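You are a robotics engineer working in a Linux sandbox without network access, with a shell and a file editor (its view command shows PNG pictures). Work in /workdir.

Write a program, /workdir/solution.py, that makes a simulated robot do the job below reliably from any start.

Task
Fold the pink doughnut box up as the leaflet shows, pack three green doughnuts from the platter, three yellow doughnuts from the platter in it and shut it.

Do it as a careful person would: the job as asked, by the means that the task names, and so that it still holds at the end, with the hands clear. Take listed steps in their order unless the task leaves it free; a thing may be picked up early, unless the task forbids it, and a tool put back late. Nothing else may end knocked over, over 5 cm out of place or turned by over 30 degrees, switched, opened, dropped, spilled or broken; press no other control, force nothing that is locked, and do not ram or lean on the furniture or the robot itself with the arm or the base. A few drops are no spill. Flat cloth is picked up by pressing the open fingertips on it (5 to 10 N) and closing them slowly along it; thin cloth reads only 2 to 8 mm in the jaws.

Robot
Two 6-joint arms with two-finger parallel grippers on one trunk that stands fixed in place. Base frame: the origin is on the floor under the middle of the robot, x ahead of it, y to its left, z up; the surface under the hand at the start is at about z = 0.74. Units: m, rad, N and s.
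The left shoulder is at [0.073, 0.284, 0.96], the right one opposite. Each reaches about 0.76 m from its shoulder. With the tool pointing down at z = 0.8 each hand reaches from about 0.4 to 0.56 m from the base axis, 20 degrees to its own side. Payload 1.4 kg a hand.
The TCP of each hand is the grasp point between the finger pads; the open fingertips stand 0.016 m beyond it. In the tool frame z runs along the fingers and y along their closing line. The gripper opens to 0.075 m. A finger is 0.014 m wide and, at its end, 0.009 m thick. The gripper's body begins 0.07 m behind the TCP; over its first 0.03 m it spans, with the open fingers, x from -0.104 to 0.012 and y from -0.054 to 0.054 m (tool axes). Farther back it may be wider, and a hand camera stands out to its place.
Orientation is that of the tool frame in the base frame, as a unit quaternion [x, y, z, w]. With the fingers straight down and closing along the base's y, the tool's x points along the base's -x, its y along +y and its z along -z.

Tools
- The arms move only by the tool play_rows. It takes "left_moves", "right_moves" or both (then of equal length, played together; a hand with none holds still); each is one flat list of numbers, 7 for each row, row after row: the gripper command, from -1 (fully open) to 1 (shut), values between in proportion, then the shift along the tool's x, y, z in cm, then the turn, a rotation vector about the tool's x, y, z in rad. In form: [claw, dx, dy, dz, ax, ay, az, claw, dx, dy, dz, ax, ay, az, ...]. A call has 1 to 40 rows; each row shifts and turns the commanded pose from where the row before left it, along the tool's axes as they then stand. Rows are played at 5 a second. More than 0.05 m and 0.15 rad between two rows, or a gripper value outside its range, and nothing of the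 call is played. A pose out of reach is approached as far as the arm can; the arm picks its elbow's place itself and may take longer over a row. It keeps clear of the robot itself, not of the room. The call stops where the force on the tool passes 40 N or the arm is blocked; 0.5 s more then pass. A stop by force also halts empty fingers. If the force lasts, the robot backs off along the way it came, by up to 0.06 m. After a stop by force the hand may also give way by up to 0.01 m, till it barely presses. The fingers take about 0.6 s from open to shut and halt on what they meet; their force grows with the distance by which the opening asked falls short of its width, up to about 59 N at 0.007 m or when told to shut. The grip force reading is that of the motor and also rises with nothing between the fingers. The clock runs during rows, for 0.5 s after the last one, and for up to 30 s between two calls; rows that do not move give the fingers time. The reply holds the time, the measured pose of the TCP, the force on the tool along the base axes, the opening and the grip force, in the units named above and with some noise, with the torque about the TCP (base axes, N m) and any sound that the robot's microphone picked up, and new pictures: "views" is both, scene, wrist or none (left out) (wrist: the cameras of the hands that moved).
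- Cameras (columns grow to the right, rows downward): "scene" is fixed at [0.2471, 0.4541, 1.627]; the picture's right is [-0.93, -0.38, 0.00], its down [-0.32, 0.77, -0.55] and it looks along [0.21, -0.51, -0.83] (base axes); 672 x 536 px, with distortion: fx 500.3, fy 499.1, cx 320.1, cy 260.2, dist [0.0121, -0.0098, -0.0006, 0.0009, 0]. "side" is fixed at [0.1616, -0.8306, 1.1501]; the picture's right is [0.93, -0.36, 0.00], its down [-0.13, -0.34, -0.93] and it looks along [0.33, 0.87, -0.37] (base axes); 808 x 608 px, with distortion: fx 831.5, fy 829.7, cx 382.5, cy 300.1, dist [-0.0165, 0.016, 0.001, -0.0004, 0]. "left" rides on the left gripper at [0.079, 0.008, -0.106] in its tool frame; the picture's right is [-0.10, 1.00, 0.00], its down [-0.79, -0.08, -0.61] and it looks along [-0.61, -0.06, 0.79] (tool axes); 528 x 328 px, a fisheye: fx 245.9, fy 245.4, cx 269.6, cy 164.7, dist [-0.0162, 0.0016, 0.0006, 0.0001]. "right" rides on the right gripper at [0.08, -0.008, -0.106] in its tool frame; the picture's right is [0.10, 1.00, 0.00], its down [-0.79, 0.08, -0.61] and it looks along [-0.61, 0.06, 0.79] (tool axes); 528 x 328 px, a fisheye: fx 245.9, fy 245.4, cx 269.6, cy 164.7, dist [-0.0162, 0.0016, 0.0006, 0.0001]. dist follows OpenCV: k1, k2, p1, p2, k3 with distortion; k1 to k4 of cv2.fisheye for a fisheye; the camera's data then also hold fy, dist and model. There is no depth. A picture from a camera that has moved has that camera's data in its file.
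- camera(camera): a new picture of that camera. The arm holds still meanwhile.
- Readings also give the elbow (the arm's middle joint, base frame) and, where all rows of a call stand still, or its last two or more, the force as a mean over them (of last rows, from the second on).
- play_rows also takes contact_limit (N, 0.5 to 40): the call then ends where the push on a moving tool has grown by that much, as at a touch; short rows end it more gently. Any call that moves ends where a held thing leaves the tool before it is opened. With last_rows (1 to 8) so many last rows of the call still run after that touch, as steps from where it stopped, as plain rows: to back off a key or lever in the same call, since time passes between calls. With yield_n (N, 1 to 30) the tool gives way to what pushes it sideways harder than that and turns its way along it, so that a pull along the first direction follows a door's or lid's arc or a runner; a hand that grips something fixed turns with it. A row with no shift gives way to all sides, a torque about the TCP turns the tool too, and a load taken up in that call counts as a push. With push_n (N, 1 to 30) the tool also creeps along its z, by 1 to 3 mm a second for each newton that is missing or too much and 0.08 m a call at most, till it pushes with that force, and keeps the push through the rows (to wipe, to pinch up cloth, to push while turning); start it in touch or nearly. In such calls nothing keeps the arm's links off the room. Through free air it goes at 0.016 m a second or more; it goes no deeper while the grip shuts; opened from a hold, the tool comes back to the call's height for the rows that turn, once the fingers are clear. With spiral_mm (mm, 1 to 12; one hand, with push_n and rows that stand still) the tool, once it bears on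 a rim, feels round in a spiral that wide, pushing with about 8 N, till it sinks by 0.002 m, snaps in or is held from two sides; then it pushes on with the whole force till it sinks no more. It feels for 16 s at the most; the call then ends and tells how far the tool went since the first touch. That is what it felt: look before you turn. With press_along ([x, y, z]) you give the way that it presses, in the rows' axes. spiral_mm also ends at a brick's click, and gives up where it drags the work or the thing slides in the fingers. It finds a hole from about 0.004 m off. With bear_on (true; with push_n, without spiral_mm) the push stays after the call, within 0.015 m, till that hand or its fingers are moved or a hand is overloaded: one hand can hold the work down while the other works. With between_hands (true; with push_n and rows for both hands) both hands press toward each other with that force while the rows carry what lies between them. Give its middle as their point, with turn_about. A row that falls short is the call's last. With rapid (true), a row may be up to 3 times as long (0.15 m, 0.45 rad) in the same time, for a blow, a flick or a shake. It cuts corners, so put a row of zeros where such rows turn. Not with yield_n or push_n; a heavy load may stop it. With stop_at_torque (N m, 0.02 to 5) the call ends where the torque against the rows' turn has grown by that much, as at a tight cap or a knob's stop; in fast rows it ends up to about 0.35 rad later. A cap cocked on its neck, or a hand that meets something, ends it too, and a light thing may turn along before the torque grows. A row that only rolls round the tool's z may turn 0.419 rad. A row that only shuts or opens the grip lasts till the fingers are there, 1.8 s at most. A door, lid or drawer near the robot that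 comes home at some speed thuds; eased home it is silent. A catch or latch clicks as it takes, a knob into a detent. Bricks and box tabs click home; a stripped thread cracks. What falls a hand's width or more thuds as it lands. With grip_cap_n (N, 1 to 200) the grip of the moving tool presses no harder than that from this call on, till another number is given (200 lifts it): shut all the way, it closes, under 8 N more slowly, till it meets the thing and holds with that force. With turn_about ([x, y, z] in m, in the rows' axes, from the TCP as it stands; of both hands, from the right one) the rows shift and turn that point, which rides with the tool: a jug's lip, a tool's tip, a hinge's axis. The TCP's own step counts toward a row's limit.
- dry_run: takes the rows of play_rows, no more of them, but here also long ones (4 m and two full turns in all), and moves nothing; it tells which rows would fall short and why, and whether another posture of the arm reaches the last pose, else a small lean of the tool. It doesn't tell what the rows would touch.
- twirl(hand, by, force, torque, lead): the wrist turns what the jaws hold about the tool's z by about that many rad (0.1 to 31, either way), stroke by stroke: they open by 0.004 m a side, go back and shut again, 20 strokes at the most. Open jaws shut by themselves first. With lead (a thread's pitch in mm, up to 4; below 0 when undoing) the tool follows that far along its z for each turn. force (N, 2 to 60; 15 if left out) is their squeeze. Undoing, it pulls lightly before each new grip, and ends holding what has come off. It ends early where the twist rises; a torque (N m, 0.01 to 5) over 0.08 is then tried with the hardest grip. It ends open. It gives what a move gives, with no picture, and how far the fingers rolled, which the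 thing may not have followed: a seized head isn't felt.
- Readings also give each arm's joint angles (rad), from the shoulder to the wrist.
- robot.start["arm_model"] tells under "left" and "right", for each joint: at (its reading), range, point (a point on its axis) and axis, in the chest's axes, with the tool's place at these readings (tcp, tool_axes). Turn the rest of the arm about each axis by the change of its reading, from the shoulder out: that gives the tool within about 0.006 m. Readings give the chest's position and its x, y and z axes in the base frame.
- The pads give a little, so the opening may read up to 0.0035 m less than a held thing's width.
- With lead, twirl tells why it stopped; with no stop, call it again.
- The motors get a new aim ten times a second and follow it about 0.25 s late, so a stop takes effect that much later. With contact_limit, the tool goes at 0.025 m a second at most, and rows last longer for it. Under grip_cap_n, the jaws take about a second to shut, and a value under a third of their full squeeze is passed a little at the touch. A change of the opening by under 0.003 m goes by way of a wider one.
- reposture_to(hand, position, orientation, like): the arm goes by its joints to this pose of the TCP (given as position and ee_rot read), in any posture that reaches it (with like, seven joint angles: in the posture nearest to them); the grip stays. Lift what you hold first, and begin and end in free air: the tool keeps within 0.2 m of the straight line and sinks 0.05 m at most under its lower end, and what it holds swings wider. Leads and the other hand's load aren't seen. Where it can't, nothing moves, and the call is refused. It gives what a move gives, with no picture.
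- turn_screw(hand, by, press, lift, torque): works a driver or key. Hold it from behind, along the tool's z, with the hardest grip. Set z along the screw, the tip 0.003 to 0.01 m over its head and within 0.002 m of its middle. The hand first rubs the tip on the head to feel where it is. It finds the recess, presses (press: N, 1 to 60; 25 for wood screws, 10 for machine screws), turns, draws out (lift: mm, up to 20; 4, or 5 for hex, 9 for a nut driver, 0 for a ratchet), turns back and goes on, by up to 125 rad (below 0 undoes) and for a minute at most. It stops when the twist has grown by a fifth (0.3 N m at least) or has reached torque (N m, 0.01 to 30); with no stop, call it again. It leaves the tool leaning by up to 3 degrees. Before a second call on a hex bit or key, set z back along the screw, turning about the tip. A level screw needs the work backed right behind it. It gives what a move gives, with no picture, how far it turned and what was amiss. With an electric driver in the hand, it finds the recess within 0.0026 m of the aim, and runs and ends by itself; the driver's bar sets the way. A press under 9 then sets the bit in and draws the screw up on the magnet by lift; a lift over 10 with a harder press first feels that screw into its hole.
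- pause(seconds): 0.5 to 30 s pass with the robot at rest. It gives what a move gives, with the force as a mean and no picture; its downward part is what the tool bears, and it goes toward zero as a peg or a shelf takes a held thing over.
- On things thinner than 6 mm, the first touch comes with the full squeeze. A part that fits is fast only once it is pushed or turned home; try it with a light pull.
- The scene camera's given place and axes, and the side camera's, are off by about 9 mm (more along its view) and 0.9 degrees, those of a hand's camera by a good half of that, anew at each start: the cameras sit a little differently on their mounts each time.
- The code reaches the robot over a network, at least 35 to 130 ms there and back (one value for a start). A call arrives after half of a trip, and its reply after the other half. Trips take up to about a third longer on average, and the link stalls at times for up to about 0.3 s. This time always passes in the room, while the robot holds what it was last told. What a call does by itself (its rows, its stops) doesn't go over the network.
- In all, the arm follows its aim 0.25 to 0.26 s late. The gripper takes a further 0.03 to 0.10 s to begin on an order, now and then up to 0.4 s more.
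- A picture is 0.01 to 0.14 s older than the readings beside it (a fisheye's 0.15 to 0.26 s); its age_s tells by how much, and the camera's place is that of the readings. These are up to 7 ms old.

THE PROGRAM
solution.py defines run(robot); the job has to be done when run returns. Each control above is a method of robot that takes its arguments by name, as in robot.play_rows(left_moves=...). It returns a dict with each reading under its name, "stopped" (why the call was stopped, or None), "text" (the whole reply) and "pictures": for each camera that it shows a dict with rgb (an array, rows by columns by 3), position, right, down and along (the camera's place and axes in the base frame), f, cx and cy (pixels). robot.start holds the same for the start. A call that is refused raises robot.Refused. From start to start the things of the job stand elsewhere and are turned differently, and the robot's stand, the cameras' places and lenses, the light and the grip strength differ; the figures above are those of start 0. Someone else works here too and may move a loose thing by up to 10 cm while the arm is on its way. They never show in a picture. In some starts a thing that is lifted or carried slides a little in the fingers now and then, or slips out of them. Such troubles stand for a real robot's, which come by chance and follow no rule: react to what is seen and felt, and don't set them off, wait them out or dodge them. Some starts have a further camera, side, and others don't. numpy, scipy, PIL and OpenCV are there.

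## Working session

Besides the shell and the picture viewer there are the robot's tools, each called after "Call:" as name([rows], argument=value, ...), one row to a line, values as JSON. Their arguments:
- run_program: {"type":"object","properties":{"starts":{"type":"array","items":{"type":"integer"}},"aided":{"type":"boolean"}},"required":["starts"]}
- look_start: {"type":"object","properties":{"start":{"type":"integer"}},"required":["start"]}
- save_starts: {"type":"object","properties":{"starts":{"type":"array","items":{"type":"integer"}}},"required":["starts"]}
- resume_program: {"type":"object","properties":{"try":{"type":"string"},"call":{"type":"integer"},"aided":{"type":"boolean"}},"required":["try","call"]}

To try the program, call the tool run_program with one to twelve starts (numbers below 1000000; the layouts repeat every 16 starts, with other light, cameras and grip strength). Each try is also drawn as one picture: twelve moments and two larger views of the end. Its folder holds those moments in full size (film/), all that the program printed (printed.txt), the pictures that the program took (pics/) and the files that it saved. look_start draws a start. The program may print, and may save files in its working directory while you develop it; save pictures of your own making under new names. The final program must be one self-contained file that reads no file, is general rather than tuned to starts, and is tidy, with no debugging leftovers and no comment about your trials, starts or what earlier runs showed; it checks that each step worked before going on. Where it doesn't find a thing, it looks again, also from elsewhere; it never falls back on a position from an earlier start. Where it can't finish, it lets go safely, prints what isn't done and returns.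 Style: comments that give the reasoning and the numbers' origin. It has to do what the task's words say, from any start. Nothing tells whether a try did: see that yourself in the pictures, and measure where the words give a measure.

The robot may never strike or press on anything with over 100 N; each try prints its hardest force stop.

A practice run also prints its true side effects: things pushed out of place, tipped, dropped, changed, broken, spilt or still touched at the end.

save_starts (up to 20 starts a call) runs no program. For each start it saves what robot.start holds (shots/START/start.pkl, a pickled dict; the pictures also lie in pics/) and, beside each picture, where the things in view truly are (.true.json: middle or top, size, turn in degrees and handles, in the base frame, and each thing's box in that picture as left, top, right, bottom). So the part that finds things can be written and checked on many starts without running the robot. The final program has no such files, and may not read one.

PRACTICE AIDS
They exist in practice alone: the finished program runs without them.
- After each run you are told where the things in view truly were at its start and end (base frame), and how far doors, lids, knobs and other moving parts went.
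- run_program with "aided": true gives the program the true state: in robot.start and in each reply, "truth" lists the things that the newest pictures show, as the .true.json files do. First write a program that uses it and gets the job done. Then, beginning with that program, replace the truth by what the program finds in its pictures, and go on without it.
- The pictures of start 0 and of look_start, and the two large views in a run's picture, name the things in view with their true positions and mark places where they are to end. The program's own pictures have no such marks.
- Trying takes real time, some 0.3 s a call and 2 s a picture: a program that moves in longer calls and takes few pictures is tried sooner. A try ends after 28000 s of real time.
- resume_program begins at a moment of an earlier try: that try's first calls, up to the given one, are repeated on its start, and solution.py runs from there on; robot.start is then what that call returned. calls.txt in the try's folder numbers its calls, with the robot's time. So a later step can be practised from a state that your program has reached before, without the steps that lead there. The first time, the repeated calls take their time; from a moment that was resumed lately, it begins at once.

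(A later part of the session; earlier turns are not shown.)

```bash
cd /workdir; cat src/d_arm.py src/e_room.py src/f_rig.py
```

```text
# ----------------------------------------------------------------------------- the arms

JOINTS = [0, 1, 3, 4, 5, 6]  # the third reading is a dummy
# N m per rad of lag, and the lag (rad) that dry friction leaves, both measured by pressing on the table.
STIFFNESS = np.array([80.0, 80, 80, 10, 10, 10])
FRICTION = np.array([0.004, 0.013, 0.011, 0.008, 0.007, 0.006])
OPEN = 0.075
BODY = np.array([(x, y, -0.07) for x in (-0.104, 0.012) for y in (-0.054, 0.054)])  # the gripper body's corners, as given
# What calibration may find, as typical value and spread: 6 zero offsets of the joints (rad),
# their give under load (rad per N m), and shift and turn of the camera on its mount.
TYPICAL = np.r_[np.zeros(6), 0, 0.0015, 0.0005, 0.005, 0.005, 0, np.zeros(6)]
SPREAD = np.r_[[0.04] * 6, 1e-5, 0.0006, 0.0006, 0.003, 0.003, 1e-5, [0.004] * 3, [0.006] * 3]


def hand_points(width):
    """Points of the fingers and the camera in the tool's frame, as measured on pictures of the other hand.
    A finger's outer flank flares by 22 degrees; its edge on the camera's side is straight, the other runs out in a fin."""
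    points = [(x, y, -0.09) for x in (0.06, 0.1) for y in (-0.025, 0.025)]
    for s in np.arange(0, 0.072, 0.004):
        thick, fin = np.clip(0.002 + 0.4 * s, 0.009, 0.026), -np.interp(s, (0, 0.046, 0.071), (0.007, 0.04, 0.1))
        section = ((0.007, 0), (0.007, thick), (-0.007, thick), (fin, 0.009), (fin, 0), (fin / 2, 0))
        points += [(x, side * (width / 2 + y), 0.016 - s) for x, y in section for side in (-1, 1)]
    return np.array(points)


class Step:
    """A pose for the tool, with the opening to ask for and a force (N) to exert at a point, in the world's axes."""

    def __init__(self, T, width=None, force=(0, 0, 0), point=None):
        self.T, self.width = T, width
        force = np.asarray(force, float)
        lever = np.zeros(3) if point is None else point - T[:3, 3]
        self.wrench = np.r_[force, np.cross(lever, force)]

    def moved(self, M):
        step = Step(M @ self.T, self.width)
        step.wrench = (self.wrench.reshape(2, 3) @ M[:3, :3].T).ravel()
        return step


class Arm:
    def __init__(self, hand, start):
        self.hand = hand
        model, chest = start["arm_model"][hand], np.array(start["chest position"])
        self.zero, self.range = np.array(model["at"])[JOINTS], np.array(model["range"])[JOINTS]
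        self.points, self.axes = np.array(model["point"])[JOINTS] + chest, unit(np.array(model["axis"])[JOINTS])
        U, _, V = np.linalg.svd(np.array(model["tool_axes"]).T)
        self.home = pose(np.array(model["tcp"]) + chest, U @ V)
        self.mount = inv(self.home) @ View(start["pictures"][hand]).T
        self.fitted = TYPICAL.copy()
        self.asked, self.adrift = OPEN, False
        self.read(start)
        self.restart()

    def read(self, reply):
        self.q = np.array(reply[self.hand + "_joint angles"])[JOINTS]
        self.width = reply[self.hand + "_grip_width"]

    def restart(self):
        """After a stop the robot commands the pose that the arm has."""
        self.aim, self.command = self.q.copy(), self.q.copy()
        self.lead, self.wrench = np.zeros(6), np.zeros(6)

    def chain(self, q):
        """Tool pose, and a point and the axis of each joint, as the motors reckon them."""
        T, points, axes = np.eye(4), np.empty((6, 3)), np.empty((6, 3))
        for i in range(6):
            points[i], axes[i] = T[:3, :3] @ self.points[i] + T[:3, 3], T[:3, :3] @ self.axes[i]
            T = T @ turn_about(self.points[i], self.axes[i], q[i] - self.zero[i])
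        return T @ self.home, points, axes

    def torques(self, q, wrench):
        T, points, axes = self.chain(q)
        return np.cross(axes, T[:3, 3] - points) @ wrench[:3] + axes @ wrench[3:]

    def weight(self, q):
        """Gravity's torque on the joints, from rough masses of the links (kg)."""
        T, P, A = self.chain(q)
        centres = np.array([(P[1] + P[2]) / 2, (P[2] + P[3]) / 2, (P[3] + P[4]) / 2, P[5], P[5] + 0.05 * T[:3, 2]])
        masses = np.triu(np.ones((6, 5)), -1) * [1.2, 1.0, 0.45, 0.4, 0.7]
        moments = masses @ centres - masses.sum(1)[:, None] * P
        return -9.81 * (moments[:, 1] * A[:, 0] - moments[:, 0] * A[:, 1])

    def error(self, q, wrench=np.zeros(6), fitted=None):
        """What the joints' true angles differ by from their readings."""
        fitted = self.fitted if fitted is None else fitted
        return fitted[:6] + fitted[6:12] * (self.weight(q) - self.torques(q, wrench))

    def pose(self, q=None):
        """Where the tool truly is now, or would be at the readings q."""
        q = self.q if q is None else q
        return self.chain(q + self.error(q, self.wrench))[0]

    def camera(self, q):
        return self.pose(q) @ self.mount @ nudge(self.fitted[12:])

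    def solve(self, T, q=None, wrench=np.zeros(6)):
        """Readings at which the tool truly has the pose T, and the miss (m) left by the joints' limits."""
        q = self.guess(T) if q is None else q
        low, high = self.range[:, 0] + 0.02, self.range[:, 1] - 0.02
        for i in range(25):
            if i < 3 or i % 4 == 0:
                error = self.error(q, wrench)
            now, points, axes = self.chain(q + error)
            miss = np.r_[T[:3, 3] - now[:3, 3], 0.2 * rotvec(T[:3, :3] @ now[:3, :3].T)]
            if np.linalg.norm(miss) < 5e-5:
                break
            J = np.r_[np.cross(axes, now[:3, 3] - points).T, 0.2 * axes.T]
            change = np.linalg.solve(J.T @ J + 1e-4 * np.eye(6), J.T @ miss)
            J[:, ((q <= low) & (change < 0)) | ((q >= high) & (change > 0))] = 0
            change = np.linalg.solve(J.T @ J + 1e-4 * np.eye(6), J.T @ miss)
            q = np.clip(q + change * min(1, 0.4 / (np.abs(change).max() + 1e-9)), low, high)
        return q, np.linalg.norm(miss)

    def margin(self, steps):
        """The least room (rad) that the joints have left along the steps; below -0.005 if a pose is out of reach.
        The robot keeps the gripper's body out of x < 0.172, so coming near that counts as little room too."""
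        q, least = None, 0.25
        for step in steps:
            q, miss = self.solve(step.T, q, step.wrench)
            command = q + self.torques(q, step.wrench) / STIFFNESS
            room = min((command - self.range[:, 0]).min(), (self.range[:, 1] - command).min())
            clear = apply(self.chain(command)[0], BODY)[:, 0].min() - 0.172
            least = min(least, room if miss < 0.0005 else -miss, max(20 * clear, 0.1 * clear))
        return least

    def choose(self, options, plan):
        """The option whose steps, plan(option), suit the arm best (the first of equals), and its margin."""
        margins = [self.margin(plan(option)) for option in options]
        return options[int(np.argmax(margins))], max(margins)

    def guess(self, T):
        """An elbow-up posture that faces the pose, to start the solver from."""
        heading = np.arctan2(*(T[:3, 3] - 0.15 * T[:3, 2] - self.points[0])[1::-1])
        q = np.array([-heading, 0.7, 1.2, 1.1, np.pi / 2, 0.0])
        level = self.chain(q)[0]
        q[5] = np.clip(np.arctan2(level[:3, 1] @ T[:3, 0], level[:3, 0] @ T[:3, 0]) * (self.axes[5] @ self.home[:3, 2]),
                       *self.range[5])
        return q

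    def row(self, q, wrench):
        """The row that leads the joints to q. They are springs with friction, so the command runs ahead."""
        self.lead = np.clip(self.lead + 3 * (q - self.aim), -FRICTION, FRICTION)
        command = q + self.lead + self.torques(q, wrench) / STIFFNESS
        command = np.clip(command, self.range[:, 0] + 0.004, self.range[:, 1] - 0.004)
        rows, before = [], self.chain(self.command)[0]
        after = self.chain(command)[0]
        change = inv(before) @ after
        count = int(max(np.linalg.norm(change[:3, 3]) / 0.049, np.linalg.norm(rotvec(change[:3, :3])) / 0.148)) + 1
        for k in range(count):
            change = inv(blend(before, after, k / count)) @ blend(before, after, (k + 1) / count)
            rows.append([1 - 2 * self.asked / OPEN, *(100 * change[:3, 3]), *rotvec(change[:3, :3])])
        self.aim, self.command, self.wrench = q, command, wrench
        return rows

    def rows_to(self, q):
        """Rows for a move through free air, straight in the joints, so that none meets its limit."""
        begin, A, B = self.aim, self.chain(self.aim)[0], self.chain(q)[0]
        count = int(max(np.linalg.norm(A[:3, 3] - B[:3, 3]) / 0.035, np.linalg.norm(rotvec(A[:3, :3].T @ B[:3, :3])) / 0.12,
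                        np.abs(q - begin).max() / 0.14)) + 1
        return [r for k in range(count) for r in self.row(begin + (q - begin) * (k + 1) / count, np.zeros(6))]

    def rows_along(self, steps, pace):
        """Rows through the steps in straight lines, `pace` metres a row."""
        rows, A = [], self.pose(self.aim)
        for step in steps:
            before = self.wrench
            count = int(max(np.linalg.norm(step.T[:3, 3] - A[:3, 3]) / pace, np.linalg.norm(step.wrench - before) / 5,
                            np.linalg.norm(rotvec(A[:3, :3].T @ step.T[:3, :3])) / 0.12)) + 1
            # The opening changes in one go, since a change under 3 mm would loosen the jaws on the way.
            if step.width is not None:
                self.asked = float(np.clip(step.width, 0, OPEN))
            for k in range(1, count + 1):
                wrench = before + (step.wrench - before) * k / count
                rows += self.row(self.solve(blend(A, step.T, k / count), self.aim, wrench)[0], wrench)
            A = step.T
        return rows

    def holds_card(self):
        """Shut on the card, the jaws read 2 to 3 mm; shut on nothing, 0.1."""
        return 0.0008 < self.width < 0.007

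    def holds_doughnut(self):
        return self.asked == 0 and self.width > 0.04

    def tips(self):
        return apply(self.pose(), (0, 0, 0.015))


# ----------------------------------------------------------------------------- the table

RIM = np.array([0.122, 0.082])  # half the platter's length and width, measured on pictures


class Room:
    """The free part of the table: from its edge at x = front to the leaflet at x = back, left of the platter."""

    def __init__(self, views, box):
        cell = 0.004
        xs, ys = np.arange(0.1, 0.85, cell), np.arange(0.08, 0.62, cell)
        ground = np.stack([*np.meshgrid(xs, ys, indexing="ij"), np.full((len(xs), len(ys)), box.z)], -1)
        seen, brink, marked = np.zeros((3, len(xs), len(ys)))
        for view in views:
            clear = np.zeros(view.light.shape, np.uint8)
            cv2.circle(clear, tuple(view.centre.astype(int).tolist()), int(view.focal[0]), 1, -1)
            hand = view.project(hand_points(view.width + 0.01)[4:], view.arm.mount)
            hand = np.r_[hand, hand + (0, len(clear)), hand - (0, 12)]
            cv2.fillConvexPoly(clear, cv2.convexHull(hand.astype(np.int32)), 0)
            uv = view.project(ground)
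            valid = view.sample(cv2.erode(clear, np.ones((9, 9), np.uint8)).astype(float), uv) > 0.99
            # Print and rims are sharp; shadows and the table's grain are not.
            contrast = np.abs(view.light / (cv2.GaussianBlur(view.light, (0, 0), 3) + 1) - 1)
            seen += valid
            # At the table's edge the dark floor gives way to the top, at the same x in every picture.
            light = view.sample(view.light, uv)
            brink[1:-1] += valid[2:] & valid[:-2] & (light[2:] > 1.5 * light[:-2]) & (light[:-2] < 1.5 * view.dark)
            marked += valid * view.sample(cv2.blur(np.float32(contrast > 0.08), (5, 5)), uv)
        bare = box.clearance(ground) > 0.012
        taken = (cv2.blur(marked * bare / np.maximum(seen, 1), (3, 9)) > 0.06) & (xs[:, None] > box.place[0] + 0.1)
        backs = [xs[column].min() for column in taken.T if column.any()]
        votes = brink.sum(1) * (xs < box.place[0] - 0.1)
        # The robot's stand has edges too, but nearer ones.
        self.front = float(xs[votes > 0.6 * votes.max()].max()) if votes.max() > 40 else None
        self.back = float(np.percentile(backs + [xs[-1]] * (len(ys) - len(backs)), 8))
        self.platter = None

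    def add_platter(self, doughnuts):
        """The platter lies evenly round its two rows of three."""
        places = np.array([d.place[:2] for d in doughnuts])
        along = np.linalg.svd(places - places.mean(0))[2][0]
        self.platter = on_table(*places.mean(0), np.arctan2(along[1], along[0]))

    def inside_rim(self, P):
        """How far points lie inside the platter's rim; below 0 outside it."""
        return (RIM - np.abs(apply(inv(self.platter), P)[..., :2])).min(-1)

    @property
    def platter_y(self):
        """How far the platter reaches towards the box."""
        return self.platter[1, 3] + np.abs(self.platter[1, :2]) @ RIM


# ----------------------------------------------------------------------------- the robot as a whole

class Rig:
    """Both arms with their cameras, and what is known of the box, the doughnuts and the table."""

    def __init__(self, robot):
        self.robot, self.reply = robot, robot.start
        self.left, self.right = Arm("left", robot.start), Arm("right", robot.start)
        self.box = self.room = None
        self.locked = set()  # creases that other panels hold fast
        self.doughnuts, self.failed_grips, self.clicks = [], [], 0
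        self.slipped_at = None  # the row in which the last stop came, if that was for a slip

    # ---- moving

    def take(self, reply):
        self.reply = reply
        self.left.read(reply)
        self.right.read(reply)
        self.clicks += sum(line.count("click") for line in reply["text"].splitlines() if line.startswith("heard"))

    def send(self, rows, rest=0, picture=False, **options):
        """Play rows (per arm), then stand still for `rest` rows. True if all of them were played."""
        # The arm swings out for a second, and a hand camera's picture is a quarter of a second old.
        count = max(len(r) for r in rows.values()) + max(rest, 5 * picture)
        for arm, own in rows.items():
            own += [[1 - 2 * arm.asked / OPEN] + [0] * 6] * (count - len(own))
        for first in range(0, count, 40):
            moves = {arm.hand + "_moves": [float(x) for row in own[first:first + 40] for x in row] for arm, own in rows.items()}
            self.take(self.robot.play_rows(**moves, views="wrist" if picture and first + 40 >= count else "none", **options))
            text, stopped = self.reply["text"], self.reply["stopped"]
            if stopped or "as far as the arm can" in text:
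                # A stop resets the commands of both arms, so one that was holding the box down has to press anew.
                halted = (self.left, self.right) if stopped else tuple(rows)
                pressing = {arm: (arm.aim, arm.wrench) for arm in halted if arm not in rows and arm.wrench.any()}
                for arm in halted:
                    arm.restart()
                    arm.adrift = True
                for arm, push in pressing.items():
                    self.send({arm: arm.row(*push)})
                row = re.search(r"row (\d+).*left the tool", text)
                self.slipped_at = row and first + int(row.group(1))
                return False
        return True

    def resync(self, arm):
        """Rows are relative, and a stop leaves the command known only roughly: in free air, name it outright.
        There the arm ends within a centimetre of its aim, so a wider miss also means that the command has shifted."""
        if arm.adrift or gap(arm.pose(), arm.pose(arm.aim)) > 0.016:
            T = arm.chain(arm.command)[0]
            try:
                self.take(self.robot.reposture_to(hand=arm.hand, position=T[:3, 3].tolist(), like=np.insert(arm.q, 2, 0).tolist(),
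                                                  orientation=Rotation.from_matrix(T[:3, :3]).as_quat().tolist()))
            except self.robot.Refused:
                return
            arm.aim, arm.lead, arm.adrift = arm.q.copy(), np.zeros(6), False

    def move(self, arm, steps, pace=0.012, **options):
        return self.send({arm: arm.rows_along(steps, pace)}, **options)

    def squeeze(self, arm, steps, pace=0.012, **options):
        """Like move, for card that is meant to give way between the jaws. The robot takes that for a slip, so go on."""
        for _ in range(6):
            parts = [arm.rows_along([step], pace) for step in steps]
            if self.send({arm: sum(parts, [])}, **options):
                return True
            if not self.slipped_at:
                break
            steps = steps[min(np.searchsorted(np.cumsum([len(part) for part in parts]), self.slipped_at), len(steps) - 1):]
        return False

    def goto(self, arm, step, **options):
        """Through free air to the step's pose, over whatever of the box is in the way."""
        self.resync(arm)
        arm.asked = step.width
        A, B = arm.pose(arm.aim), step.T
        way = [arm.solve(B)[0]]
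        if self.box is not None and gap(A, pose((*B[:2, 3], A[2, 3]), B[:3, :3])) > 0.045:
            edges = self.box.edge_points()
            passed = np.linalg.norm(edges[:, None, :2] - np.linspace(A[:2, 3], B[:2, 3], 12), axis=-1).min(1) < 0.11
            top = max(self.box.z + 0.11, edges[passed, 2].max(initial=0) + 0.05)
            way = [arm.solve(pose((*T[:2, 3], top), T[:3, :3]), q)[0] for T, q in ((A, arm.aim), (B, way[0])) if T[2, 3] < top - 0.01] + way
        return self.send({arm: [row for q in way for row in arm.rows_to(q)]}, **options)

    def park(self, arm):
        """Out of the other arm's way, and clear of the box and the platter."""
        spot = (0.27, 0.47, 0.97) if arm is self.left else (0.27, -0.34, 0.94)
        if np.linalg.norm(arm.tips() - spot) > 0.04:
            self.goto(arm, Step(placed(spot, hand_down(0)), OPEN))

    def approach(self, arm, step):
        """Go to a stroke's first step and look from there."""
        before = self.box
        if not self.goto(arm, step, picture=True):
            raise Again
        stayed = self.look(arm)
        if gap(before.T, self.box.T) > 0.025 or not (stayed or self.goto(arm, step)):
            raise Again

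    def withdraw(self, arm, steps, finished=True, **options):
        """Play a stroke's way out; from its nearest step, if the stroke was not finished."""
        first = 0 if finished else int(np.argmin([gap(arm.pose(), step.T) for step in steps]))
        if not self.move(arm, steps[first:], pace=0.02, picture=True, **options):
            self.let_go(arm)

    def let_go(self, arm):
        """Loosen the jaws, draw the fingers back and lift them."""
        T = arm.pose()
        back = T @ pose((0, 0, -0.03))
        self.move(arm, [Step(T, min(OPEN, arm.width + 0.015))], rest=3, grip_cap_n=200)
        self.move(arm, [Step(back), Step(pose(0.06 * UP) @ back)])

    # ---- looking

    def view(self, arm):
        """A hand camera's picture, with the camera where calibration puts it."""
        if arm.hand not in (self.reply.get("pictures") or {}):
            self.reply = dict(self.reply, **self.robot.camera(camera=arm.hand))
        view = View(self.reply["pictures"][arm.hand])
        view.T, view.arm, view.q, view.width = arm.camera(arm.q), arm, arm.q.copy(), arm.width
        return view

    def lookout(self, arm, spot, turn=0.0, height=0.14):
        """A step that puts the hand over the spot, or as near to that as the arm reaches with ease.
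        The camera then sees clear of the fingers from 0.08 m before the spot to as far beyond it, and widely to both sides."""
        base = arm.points[0, :2]
        heading = np.degrees(np.arctan2(*(spot[:2] - base)[::-1]))
        p = base + unit(spot[:2] - base) * np.clip(np.linalg.norm(spot[:2] - base), 0.27, 0.48)
        width = arm.asked if arm.holds_doughnut() else OPEN
        return Step(placed((*p, max(spot[2], self.box.z) + height), hand_down(heading + turn)), width)

    def look(self, arm, ranges=(), drift=0.015, instead=None):
        """Find the box anew, and measure the creases in `ranges` (name: bounds of its angle); `instead` holds angles
        that it may have sprung to. True if that worked from where the hand is, False if it had to look from elsewhere."""
        ranges = dict(ranges)
        loose = {name: 8 if "ear" in name else 4 for name, a in self.box.angle.items() if abs(a) > 3 and name not in self.locked}
        panel = next(iter(ranges), "bottom")
        spot = apply(self.box.frames()[panel], PANELS[panel].outline.mean(0))
        for other in (None, (0, 0.12), (70, 0.14), (-70, 0.14), (0, 0.21)):
            if other:
                self.goto(arm, self.lookout(arm, spot, *other), picture=True)
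            view = self.view(arm)
            box, share, doubt = follow(view, self.box, loose, ranges, drift)
            if instead and share < 0.7:
                sprung = follow(view, self.box.copy(angles=instead), {**loose, **dict.fromkeys(instead, 12)}, ranges, drift)
                box, share, doubt = max((box, share, doubt), sprung, key=lambda found: found[1])
            if share > 0.5 and all(doubt[name] < 5 for name in ranges):
                self.shift_box(box)
                return not other
        raise Failed("the box could not be made out")

    def shift_box(self, box):
        """What lies in the box has gone along with it."""
        for doughnut in packed(self):
            doughnut.place = apply(self.box.motion(box.place), doughnut.place)
        self.box = box

    def see_doughnuts(self, view):
        """Bring the list of doughnuts up to date: one that should show in this picture but doesn't has gone."""
        found, eye = find_doughnuts(view, self.box.z + MIDDLE), view.T[:3, 3]
        turns = np.arange(0, 360, 30)
        for known in self.doughnuts:
            ring = known.place + 0.02 * np.c_[cos(turns), sin(turns), 0 * turns] + 0.008 * UP
            shows = (view.sample(view.light, view.project(ring)) > view.dark).all()
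            shows &= (first_hit(self.box.frames(), eye, unit(ring - eye)) > np.linalg.norm(ring - eye, axis=1)).all()
            shows &= np.linalg.norm((known.place - eye)[:2]) < eye[2] - known.place[2]
            if not shows and all(np.linalg.norm(d.place - known.place) > 0.04 for d in found):
                found.append(known)
        self.doughnuts = found

    # ---- calibration

    def calibrate(self):
        """Find the blank and use it as a target: its outline tells where a hand camera truly is.
        Returns the pictures taken, or None if they disagree, as when the blank was moved meanwhile."""
        left, right = self.left, self.right
        self.box, self.sightings = None, []
        self.send({left: left.rows_to(left.solve(placed((0.27, 0.3, 0.94), hand_down(0)))[0]),
                   right: right.rows_to(right.solve(placed((0.27, -0.34, 0.94), hand_down(0)))[0])})
        for y in (0.2, 0.35, 0.05):
            self.goto(left, Step(placed((0.27, y, 0.95), hand_down(0)), OPEN), picture=True)
            view = self.view(left)
            place, match = search_box(view, Box((0.4, 0.2, 0)), np.radians(np.arange(-180, 180, 4)))
            if match > 0.4:
                self.box = Box(place)
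                if self.sight(view):
                    break
        else:
            return None
        # Heading of the camera, distance and height of the fingertips from the spot looked at, lean and its heading.
        for arm, plan in ((left, ((60, 0.10, 0.15, 20, 120), (100, 0.12, 0.10, 0, 0), (10, 0.05, 0.08, 30, 0),
                                  (-50, 0.10, 0.14, 25, -120), (-85, 0.14, 0.10, 0, 0), (-20, -0.03, 0.12, 10, 30))),
                          (right, ((70, 0.27, 0.17, 5, 40), (110, 0.20, 0.10, 30, 130), (50, 0.20, 0.12, 30, 10),
                                   (90, 0.16, 0.08, 10, 50)))):
            for heading, distance, height, lean, towards in plan:
                spot = apply(self.box.T, (0, 0.06 if arm is left else 0, height))
                p = spot - distance * np.array([cos(heading), sin(heading), 0])
                offset = p[:2] - arm.points[0, :2]
                p[:2] = arm.points[0, :2] + unit(offset) * np.clip(np.linalg.norm(offset), 0.24, 0.46)
                p[0] = np.clip(p[0], 0.27, self.box.place[0] + 0.06)
                self.goto(arm, Step(placed(p, hand_down(heading, lean, towards)), OPEN), picture=True)
                self.sight(self.view(arm))
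            self.park(arm)
        views = [sighting[0] for sighting, misfit in zip(self.sightings, self.misfits) if misfit < 3]
        if sum(v.arm is left for v in views) < 5 or sum(v.arm is right for v in views) < 3:
            return None
        for view in views:
            view.T = view.arm.camera(view.q)
        return views

    def sight(self, view):
        """Add a picture of the flat blank to the calibration and fit that anew."""
        T, doubt, share = locate_camera(view, self.box)
        if share < 0.6:
            trial = self.box.copy(search_box(view, self.box, self.box.place[2] + np.radians(np.arange(-48, 49, 4)))[0])
            T, doubt, share = locate_camera(view, trial)
            T = self.box.T @ inv(trial.T) @ T
        if share < 0.6:
            return False
        arm = view.arm
        tips = np.array([(0.0059, side * (view.width / 2 + 0.0016), 0.0149) for side in (-1, 1)])  # their visible ends
        seen = view.fingertips(view.project(tips, arm.mount))
        # The arm model itself is good to about a millimetre and 0.2 degrees.
        weight = np.linalg.cholesky(np.linalg.inv(doubt + np.diag([0.0007] * 3 + [0.003] * 3) ** 2)).T
        self.sightings.append((view, inv(self.box.T) @ T, weight, arm.weight(view.q), tips, seen))
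        arms = (self.left, self.right)

        def misfit(x):
            fitted = {a: TYPICAL + SPREAD * x[4 + 18 * k:22 + 18 * k] for k, a in enumerate(arms)}
            blank, out = on_table(*x[:3], TABLE + 0.003 * x[3]), [x[3:]]
            for v, measured, w, load, ends, pixels in self.sightings:
                f = fitted[v.arm]
                mount = v.arm.mount @ nudge(f[12:])
                off = inv(blank @ measured) @ v.arm.chain(v.q + f[:6] + f[6:12] * load)[0] @ mount
                out += [w @ np.r_[off[:3, 3], rotvec(off[:3, :3])], np.nan_to_num(v.project(ends, mount) - pixels).ravel() / 0.7]
            return np.concatenate(out)

        x = np.r_[self.box.place, (self.box.z - TABLE) / 0.003, np.concatenate([(a.fitted - TYPICAL) / SPREAD for a in arms])]
        for softness in (100, 10, 3, 2):
            r, J = jacobian(misfit, x)
            w = 1 / (1 + (r / softness) ** 2)
            x = x - np.linalg.solve(J.T @ (J * w[:, None]), J.T @ (w * r))
        self.box.place, self.box.z = x[:3], TABLE + 0.003 * x[3]
        for k, a in enumerate(arms):
            a.fitted = TYPICAL + SPREAD * x[4 + 18 * k:22 + 18 * k]
        self.misfits = np.sqrt((misfit(x)[37:].reshape(-1, 10)[:, :6] ** 2).mean(1))
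        return True
```

```bash
cd /workdir; cat src/g_flap.py src/j_job.py src/z_run.py
```

```text
# ----------------------------------------------------------------------------- folding a flap that lies on the table
# A crease springs back fully from up to 14.5 degrees. Bent farther and held for some seconds, it keeps 0.645 of the
# rest, so a panel that is to stand by itself must be bent to about 150 degrees. Bending takes 0.28 N m on the short
# creases and 0.42 N m on the long ones, far more than the blank's weight holds down: each stroke presses on the table too.

YIELD = 14.5


def kept(top):
    return 0.645 * (top - YIELD)


class Crease:
    """A hinge as seen along its axis, at one spot: `out` points along the unfolded panel, `up` to where it folds."""

    def __init__(self, box, name, along=0.0, side=1):
        panel = PANELS[name]
        frame = box.frames()[panel.parent]
        self.angle, self.length, self.side = box.angle[name], panel.length, side
        self.origin = apply(frame, panel.hinge + along * panel.axis)
        self.out, self.up, self.axis = (frame[:3, :3] @ v for v in (panel.out, UP, panel.axis))

    def point(self, out, up):
        return self.origin + out * self.out + up * self.up

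    def turned(self, angle, along, off=0.0):
        """The point of the panel, folded by `angle`, that lies `along` from the hinge and `off` over its middle."""
        return self.point(along * cos(angle) - off * sin(angle), along * sin(angle) + off * cos(angle))

    def hand(self, roll):
        """Jaws across the hinge; a positive roll raises the outer finger. `side` tells which finger that is."""
        y = self.side * self.out
        return rot(np.radians(roll) * self.axis) @ np.array([np.cross(y, -self.up), y, -self.up]).T

    def by_inner(self, p, roll, width):
        return placed(p, self.hand(roll), (0, -self.side * width / 2, 0.015))

    def by_outer(self, p, roll, width, depth=0.0):
        return placed(p, self.hand(roll), (0, self.side * width / 2, 0.015 - depth))


def pitched(T, point, degrees):
    """The pose leaned about the jaws' closing line."""
    return turn_about(point, T[:3, 1], np.radians(degrees)) @ T


def pick(arm, options, plan):
    option, margin = arm.choose(options, plan)
    if margin < -0.005:
        raise Failed("a stroke is out of reach")
    return option


def pinch_steps(c, pitch, press, error=np.zeros(3)):
    """The inner finger presses the card down behind the hinge, the outer one squeezes the cut edge,
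    and the hand rolls about the inner tip, so that friction lifts the edge to 44 degrees."""
    start = max(0, c.angle)
    rise, run = c.length * sin(start), c.length * cos(start)
    inset = min(0.021, 0.069 - run) - error @ c.out

    def step(inset, roll, width, force, ask, at, push=0.0, lift=0.0):
        p = c.point(-inset, CARD / 2 + lift + max(0, 0.007 * sin(roll))) + error - (error @ c.out) * c.out
        # Leaning a little puts the pads' corners on the card, which hold best.
        T = pose(0.007 * sin(pitch) * UP) @ pitched(c.by_inner(p, roll, width), p, pitch)
        return Step(T, ask, -force * c.up - push * c.out, p + at * c.out)

    wide, width = min(OPEN, inset + run + 0.008), inset + run - 0.002
    down = [step(inset, -2.5, wide, force, wide, wide / 2, lift=lift) for force, lift in ((0, 0.06), (0, 0.008), (3, 0), (8, 0))]
    grab = [step(inset, -2.5, wide, force, wide, wide / 2) for force in (press / 2 + 4, press - 2, press)]
    grab.append(step(width - run, -2.5, width, press, 0, 0.4 * width))
    lift = []
    for angle in np.arange(start + 4, 45, 4):
        width -= 0.0005
        height, span = c.length * sin(angle) - CARD, np.hypot(width, rise)
        inset = np.sqrt(span ** 2 - height ** 2) - c.length * cos(angle)
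        roll = np.degrees(np.arcsin(height / span) - np.arctan2(rise, width))
        late = np.interp(angle, (24, 44), (0, 1))
        force, moment = press * (1 - 0.15 * late), 0.4 * min(1, (angle - start) / 15) * (1 - 0.4 * late)
        lift.append(step(inset, roll, width, force, 0, -0.004 - moment / force, 3 * cos(roll) ** 4 * (1 - late)))
    wide = min(OPEN, width + 0.02)
    away = [step(inset, roll, wide, 4, wide, 0), step(inset, 0.7 * roll, wide, 0, wide, 0, lift=0.02),
            step(inset + 0.02, 0, wide, 0, wide, 0, lift=0.075),
            step(0.14, 0, wide, 0, wide, 0, lift=0.075)]  # only a slanting view shows how high the edge stays
    return down, grab, lift, away


def pinch(rig, name, k, along=0.0):
    """Lift a flat flap's edge enough to get a finger under it. Friction barely does it, so each try differs a little."""
    arm = rig.left
    shift, pitch, press = ((0, 9, 18), (0, 12, 18), (0.015, 9, 19), (-0.015, 12, 17), (0, 6, 19))[k % 5]

    def plan(side, **more):
        return pinch_steps(Crease(rig.box, name, along + shift, side), pitch, press, **more)

    side = pick(arm, (1, -1) if k % 4 < 2 else (-1, 1), lambda side: [plan(side)[0][-1], plan(side)[2][-1]])
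    rig.approach(arm, plan(side)[0][0])
    down = plan(side)[0]
    done = rig.move(arm, down[:2], pace=0.02) and rig.move(arm, down[2:], pace=0.005)
    # Friction holds the tips where they landed, so go on from there.
    _, grab, lift, away = plan(side, error=(arm.tips() - apply(down[-1].T, (0, 0, 0.015))) * done)
    done = done and rig.move(arm, grab, pace=0.02, rest=2, grip_cap_n=11) and rig.move(arm, lift[:1], pace=0.02)
    done = done and rig.move(arm, lift[1:], pace=0.02, rest=8, grip_cap_n=18)
    if done:
        rig.withdraw(arm, away, grip_cap_n=200)
    else:
        rig.let_go(arm)
    rig.look(arm, {name: (0, 30)})


def fold_steps(c, top, via, drag, to, inside):
    """The jaws close on a flap whose edge is up, which raises it to 90 degrees, and the hand rolls on with it to `top`.
    The box rides along: by the motion `via` first, then by `drag` towards the robot, and in the end it is left at `to`.
    The table bears the hand's push `inside` the hinge."""
    roll = -3 if c.angle < 30 else 0
    depth = min(0.018, c.length * sin(c.angle) - (0 if c.angle < 22 else 0.004))  # of the edge up the outer finger
    force = 0.28 / inside

    def step(angle, roll, width, ask, force=0.0, moment=0.28, off=(0, 0)):
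        p = c.turned(angle, c.length, -CARD / 2) + off[0] * c.out + off[1] * c.up
        return Step(c.by_outer(p, roll, width, depth), ask, -force * c.up, c.point(-moment / max(force, 1), 0))

    def clamped(angle, force, moment):
        shift = pose((-drag * np.interp(angle, (96, top - 8), (0, 1)), 0, 0))
        return step(angle, angle - 90, CARD, 0, force, moment).moved(shift @ via)

    width = min(0.062, (CARD + depth * cos(c.angle - roll)) / sin(c.angle - roll))
    wide = min(OPEN, width + 0.016)
    close = [step(c.angle, roll, wide, wide, off=(0.008, 0.06)), step(c.angle, roll, wide, wide, off=(0.008, 0.004)),
             step(c.angle, roll, wide, wide, force * (c.angle < 22), 0, (0.008, 0))]
    for w in np.linspace(width, CARD, max(1, int((width - CARD) / 0.0033)) + 1):
        angle = roll + np.degrees(np.arctan2(depth, w) + np.arcsin(min(1, CARD / np.hypot(w, depth))))
        # Ask for just so much less as gives the squeeze that bends the crease (8400 N a metre).
        close.append(step(angle, roll, w, max(0, w - min(0.007, 0.55 / np.hypot(w, depth) / 8400)), force))
    close[-1].width = 0
    # Past 138 degrees a side's ears meet the blank, which takes more.
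    bend = [clamped(a, force, 0.28 + 0.005 * max(0, a - 138)) for a in np.linspace(90, top, 2 + int((top - 90) / 5))]
    rest = kept(top) + 2
    away = [clamped(a, force / 2, 0.1) for a in np.linspace(top, max(rest, 88), 2 + int((top - 88) / 6))[1:]]
    away += [s.moved(to) for s in (step(max(rest, 88), max(rest, 88) - 90, CARD, 0), step(rest, 0, 0.03, 0.03, off=(0.013, 0.002)),
                                   step(rest, 0, 0.03, 0.03, off=(0.013, 0.07)))]
    return close, bend, away


def fold(rig, name, top, via=None, to=None, along=0.0):
    arm = rig.left
    # An edge that is barely up gives the jaws too little to hold while they bend: the first stroke only raises it.
    if rig.box.angle[name] < 27:
        top, via, to = 90, None, None

    def plan(side, drag):
        box = rig.box
        c, there = Crease(box, name, along, side), box.motion(box.place if via is None else via)
        overhang = rig.room.front + 0.02 - (apply(there, c.origin)[0] - drag)
        return fold_steps(c, top, there, drag, box.motion(box.place if to is None else to), max(0.08, overhang))

    # Rolled towards the robot, the wrist only reaches close to it: there the box has to come along.
    for drag in np.arange(0, 0.2, 0.01):
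        side, margin = arm.choose((1, -1), lambda side: plan(side, drag)[0][2:3] + plan(side, drag)[1][::-3][::-1])
        if margin > 0.05:
            break
    else:
        raise Failed(f"the {name} is out of reach")
    rig.approach(arm, plan(side, drag)[0][0])
    close, bend, away = plan(side, drag)
    if rig.move(arm, close[1:3]) and rig.squeeze(arm, close[3:], pace=0.02, rest=1) and arm.holds_card():
        rig.withdraw(arm, away, rig.move(arm, bend, pace=0.02, rest=40))
        # Pressed on the blank, a side's ears are bent back a little.
        ears = {ear: -15 for ear in HINGES if PANELS[ear].parent == name and top > 138}
        rig.box = rig.box.copy(to, {name: kept(top), **ears})
    else:
        rig.let_go(arm)
    rig.look(arm, {name: (0, 100)})


def slide(rig, shift):
    """Drag the flat blank under the open fingertips, which grip it better (0.6) than the table does (0.35)."""
    def plan(yaw):
        R, p = hand_down(rig.box.yaw + yaw), apply(rig.box.T, (0, 0.05, CARD))  # the blank's centre of weight
        press, pull = -6 * UP, 2.3 * unit(shift)
        end = 1.3 * shift + 0.008 * unit(shift)  # the tips creep over the card as well
        way = ((0.07 * UP, 0 * UP), (0.008 * UP, 0 * UP), (0, press), (0, press + pull), (end, press + pull), (end, press),
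               (end + 0.004 * UP, 0 * UP), (end + 0.07 * UP, 0 * UP))
        return [Step(placed(p + d, R), 0.06, force, p + d) for d, force in way]

    yaw = pick(rig.left, (0, 90, -90), plan)
    rig.approach(rig.left, plan(yaw)[0])
    steps = plan(yaw)
    rig.withdraw(rig.left, steps[-2:], rig.move(rig.left, steps[1:-2]))
    rig.box.place[:2] += shift[:2]
    rig.look(rig.left)


def carry(rig, place, tolerance=0.015, by=None):
    """Pull the box to that place by a side that stands; this also sets that side upright."""
    arm, goal = rig.left, on_table(*place, rig.box.z)

    def plan(option):
        name, side = option
        c, there = Crease(rig.box, name, 0, side), rig.box.motion(place)
        leans = 0.04 * cos(c.angle)

        def step(ask, out=0.0, up=0.0):
            return Step(placed(c.point(out, c.length - 0.022 + up), c.hand(0)), ask)

        return ([step(0.04, leans, 0.06), step(0.04, leans), step(0, leans), step(0, leans / 2), step(0)],
                [step(0, up=0.002), step(0, up=0.002).moved(there), step(0).moved(there)],
                [s.moved(there) for s in (step(0.04, leans / 2), step(0.04, leans), step(0.04, leans, 0.06))])

    def attempt(_):
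        # Upright and nearer than 0.27 m, the hand would come too close to the robot's body.
        options = [(name, side) for name in ([by] if by else ["far side", "near side"]) for side in (1, -1)
                   if rig.box.angle[name] > 60 and min(part[0].T[0, 3] for part in plan((name, side))) > 0.27]
        if not options:
            return slide(rig, goal[:3, 3] - rig.box.T[:3, 3])
        option = pick(arm, options, lambda option: [part[-1] for part in plan(option)])
        rig.approach(arm, plan(option)[0][0])
        take, pull, away = plan(option)
        if rig.move(arm, take[1:], rest=1) and arm.holds_card() and rig.move(arm, pull):
            rig.withdraw(arm, away)
            rig.shift_box(rig.box.copy(place))
            righted.append(option[0])
        else:
            rig.let_go(arm)
        rig.look(arm)

    righted = [None]
    until(lambda: gap(rig.box.T, goal) < tolerance * (1 + 0.5 * (len(righted) - 1)) and by in righted, attempt, 5,
          "the box could not be moved to where it is worked on")


# ----------------------------------------------------------------------------- the job
# The left arm does most of the folding. Its wrist and the robot's body leave each stroke only a narrow range of places,
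# so the box is moved between them; the table's edge, the leaflet and the platter shift those places.

def prepare(rig):
    def attempt(_):
        views = rig.calibrate()
        rig.room = views and Room(views, rig.box)

    until(lambda: rig.room and rig.room.front, attempt, 3, "the flat box or the table's edge was not found")
    survey(rig)
    middle = np.median([d.place for d in rig.doughnuts], axis=0)
    rig.room.add_platter(sorted(rig.doughnuts, key=lambda d: np.linalg.norm(d.place - middle))[:6])
    rig.park(rig.right)


def stand_up(rig, name, top, least, station=None, along=0.0, **more):
    """Fold a flap that lies flat, taking it `along` from its middle, till it stands by itself at `least` degrees or more."""
    def attempt(_):
        if station is not None:
            carry(rig, station, 0.022)
        else:
            # The outer finger needs the table under it, the hand must keep clear of the robot's body,
            # and right of y = 0.08 the left arm does not reach.
            c = Crease(rig.box, name)
            dx = max(rig.room.front + 0.005 - c.point(0.069, 0)[0], 0.265 - c.point(0.026, 0)[0])
            shift = np.maximum((dx, 0.08 - rig.box.place[1], 0), 0)
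            if shift.max() > 0.01 and strokes[-3:] != [slide] * 3:
                slide(rig, shift)
                return strokes.append(slide)
        # A finger gets under an edge at about 15 degrees; where it has just failed to, the edge must come up farther.
        if rig.box.angle[name] < (22 if strokes[-1] is fold else 13):
            pinch(rig, name, strokes.count(pinch), along)
            strokes.append(pinch)
        else:
            fold(rig, name, top, along=along, **more)
            strokes.append(fold)

    strokes = [None]
    until(lambda: rig.box.angle[name] >= least, attempt, 24, f"the {name} does not stand")


def turn_in(rig, name, least, station, **more):
    def attempt(k):
        carry(rig, station)
        twist(rig, name, 146 + 2 * k, **more)

    until(lambda: rig.box.angle[name] >= least, attempt, 5, f"the {name} is not turned in")


def stations(room):
    """Where the box lies for each kind of stroke."""
    # The flat front reaches 0.19 m towards the platter, the half raised one 0.15 m.
    y, close = max(0.28, room.platter_y + 0.215), max(0.17, room.platter_y + 0.115)
    roll_y = max(0.19, room.platter_y + 0.14)
    # Work on the near side keeps clear of the robot's body from x = 0.392 on, and presses on the table 0.106 m from the middle.
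    near = max(np.clip(room.back - 0.15, 0.392, 0.405), room.front + 0.125)
    # The whole front wall must bear on the table while it is rocked on, or the tray spins.
    outwards = max(0, room.front + 0.118 - 0.365)
    tilt = (0.365 + outwards, max(y + 0.01, 0.29 + 0.7 * outwards), 0)
    # A tray that overhangs the table's edge tips up at a finger's touch; farther out, it must come nearer to the right arm.
    inboard = max(0, room.front + 0.105 - 0.37)
    return {"side": (min(0.405, room.back - 0.165), y, 0),
            "near front ear": (near, y, 0), "far front ear": tilt, "tilt": tilt,
            "roll": (0.37 - 1.5 * (roll_y - 0.19), roll_y, 0),
            "near back ear": (near, close, 0), "far back ear": (min(near, 0.405), close, 0),
            "near wing": (max(near, room.front + 0.18), close, 0), "far wing": (0.38, 0.25, 0),
            "back wall": (0.37, max(0.14, room.platter_y + 0.11), 0),
            "packing": (0.37 + inboard, max(0.14 - inboard, room.platter_y + 0.11), 0)}


def fold_sides(rig):
    at = stations(rig.room)
    # The near one first: later the wrist would hit the far one.
    stand_up(rig, "near side", 152, 83, via=at["side"], to=at["side"])
    stand_up(rig, "far side", 152, 83, at["side"], via=at["near front ear"], to=at["near front ear"])


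def fold_front_ears(rig):
    for name in ("near front ear", "far front ear"):
        turn_in(rig, name, 72, stations(rig.room)[name])


def lift_front(rig):
    def attempt(_):
        carry(rig, stations(rig.room)["tilt"])
        tilt(rig)

    until(lambda: rig.box.angle["front wall"] > 18, attempt, 6, "the front wall is not raised")


def roll_front(rig):
    def attempt(_):
        rig.park(rig.right)
        carry(rig, stations(rig.room)["roll"], by=None if rig.box.angle["wall top"] else "far side")
        roll(rig, clicks)
        if rig.clicks < clicks and rig.box.angle["front wall"] > 80:
            rig.park(rig.left)
            seat(rig)

    clicks = rig.clicks + 2
    until(lambda: rig.clicks >= clicks, attempt, 5, "the front wall's tabs have not clicked home")
    rig.park(rig.right)
    held = {**ROLLED, **dict.fromkeys(["near side", "far side", "near front ear", "far front ear"], 90)}
    rig.box, rig.locked = rig.box.copy(angles=held), set(held)


def fold_back_ears(rig):
    for name, prop in (("near back ear", 0.03), ("far back ear", -0.03)):
        turn_in(rig, name, 78, stations(rig.room)[name], prop=prop)
    rig.park(rig.right)


WING, FLAP = 145, 128


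def crease_lid(rig):
    """Wings and flap can only be got at while the lid lies flat. Left at about 85 and 75 degrees, they still
    find their way in (a wing at 82 may land on its wall), and then press on the walls hard enough to keep the lid shut."""
    at = stations(rig.room)
    stand_up(rig, "near wing", WING, 82, at["near wing"])
    stand_up(rig, "far wing", WING, 82, at["far wing"])
    # Off the middle, or the gripper's body would bend the far wing out again.
    stand_up(rig, "lid flap", FLAP, 68, at["far wing"], along=-0.035)


def fold_back(rig):
    def attempt(_):
        carry(rig, stations(rig.room)["back wall"], 0.02)
        rig.goto(rig.left, lift_steps(rig.box, 52)[0][0])
        free = pin(rig, rig.right, (-0.04, 0), 28, 0, 90)
        try:
            if rig.box.angle["back wall"] < 12:
                lift_back(rig)
            if rig.box.angle["back wall"] >= 12:
                raise_back(rig)
        finally:
            rig.move(rig.right, free)

    until(lambda: rig.box.angle["back wall"] > 33, attempt, 4, "the back wall is not raised")


def shut_lid(rig):
    def attempt(_):
        if rig.box.angle["back wall"] < 60:
            carry(rig, stations(rig.room)["packing"], 0.05)
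        shut(rig)
        rig.park(rig.right)
        # Give the lid time to spring open, if it is going to.
        rig.take(rig.robot.pause(seconds=8))
        rig.look(rig.left, {"lid": (10, 95)}, instead={"back wall": 45, "lid": 20})

    def done():
        # A picture tells better whether the lid is level than how its two creases share the turn.
        return rig.box.angle["back wall"] > 80 and rig.box.angle["back wall"] + rig.box.angle["lid"] > 173

    until(done, attempt, 4, "the lid does not stay shut")


STEPS = (("finding the box and the doughnuts", prepare), ("folding the sides up", fold_sides),
         ("turning the front ears in", fold_front_ears), ("raising the front wall", lift_front),
         ("rolling the front wall over the ears", roll_front), ("turning the back ears in", fold_back_ears),
         ("creasing the lid's wings and flap", crease_lid), ("raising the back wall", fold_back),
         ("packing the doughnuts", pack), ("shutting the lid", shut_lid))


def run(robot):
    rig = Rig(robot)
    for k, (_, step) in enumerate(STEPS):
        try:
            step(rig)
        except (Failed, robot.Refused) as trouble:
            print(f"Stopped: {trouble}. Not done: {', '.join(name for name, _ in STEPS[k:])}.")
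            for arm in (rig.left, rig.right):
                if arm.tips()[2] < TABLE + 0.08:
                    rig.let_go(arm)
            break
    else:
        print("The box is folded, holds three green and three yellow doughnuts, and is shut.")
    rig.park(rig.right)
    rig.park(rig.left)
```

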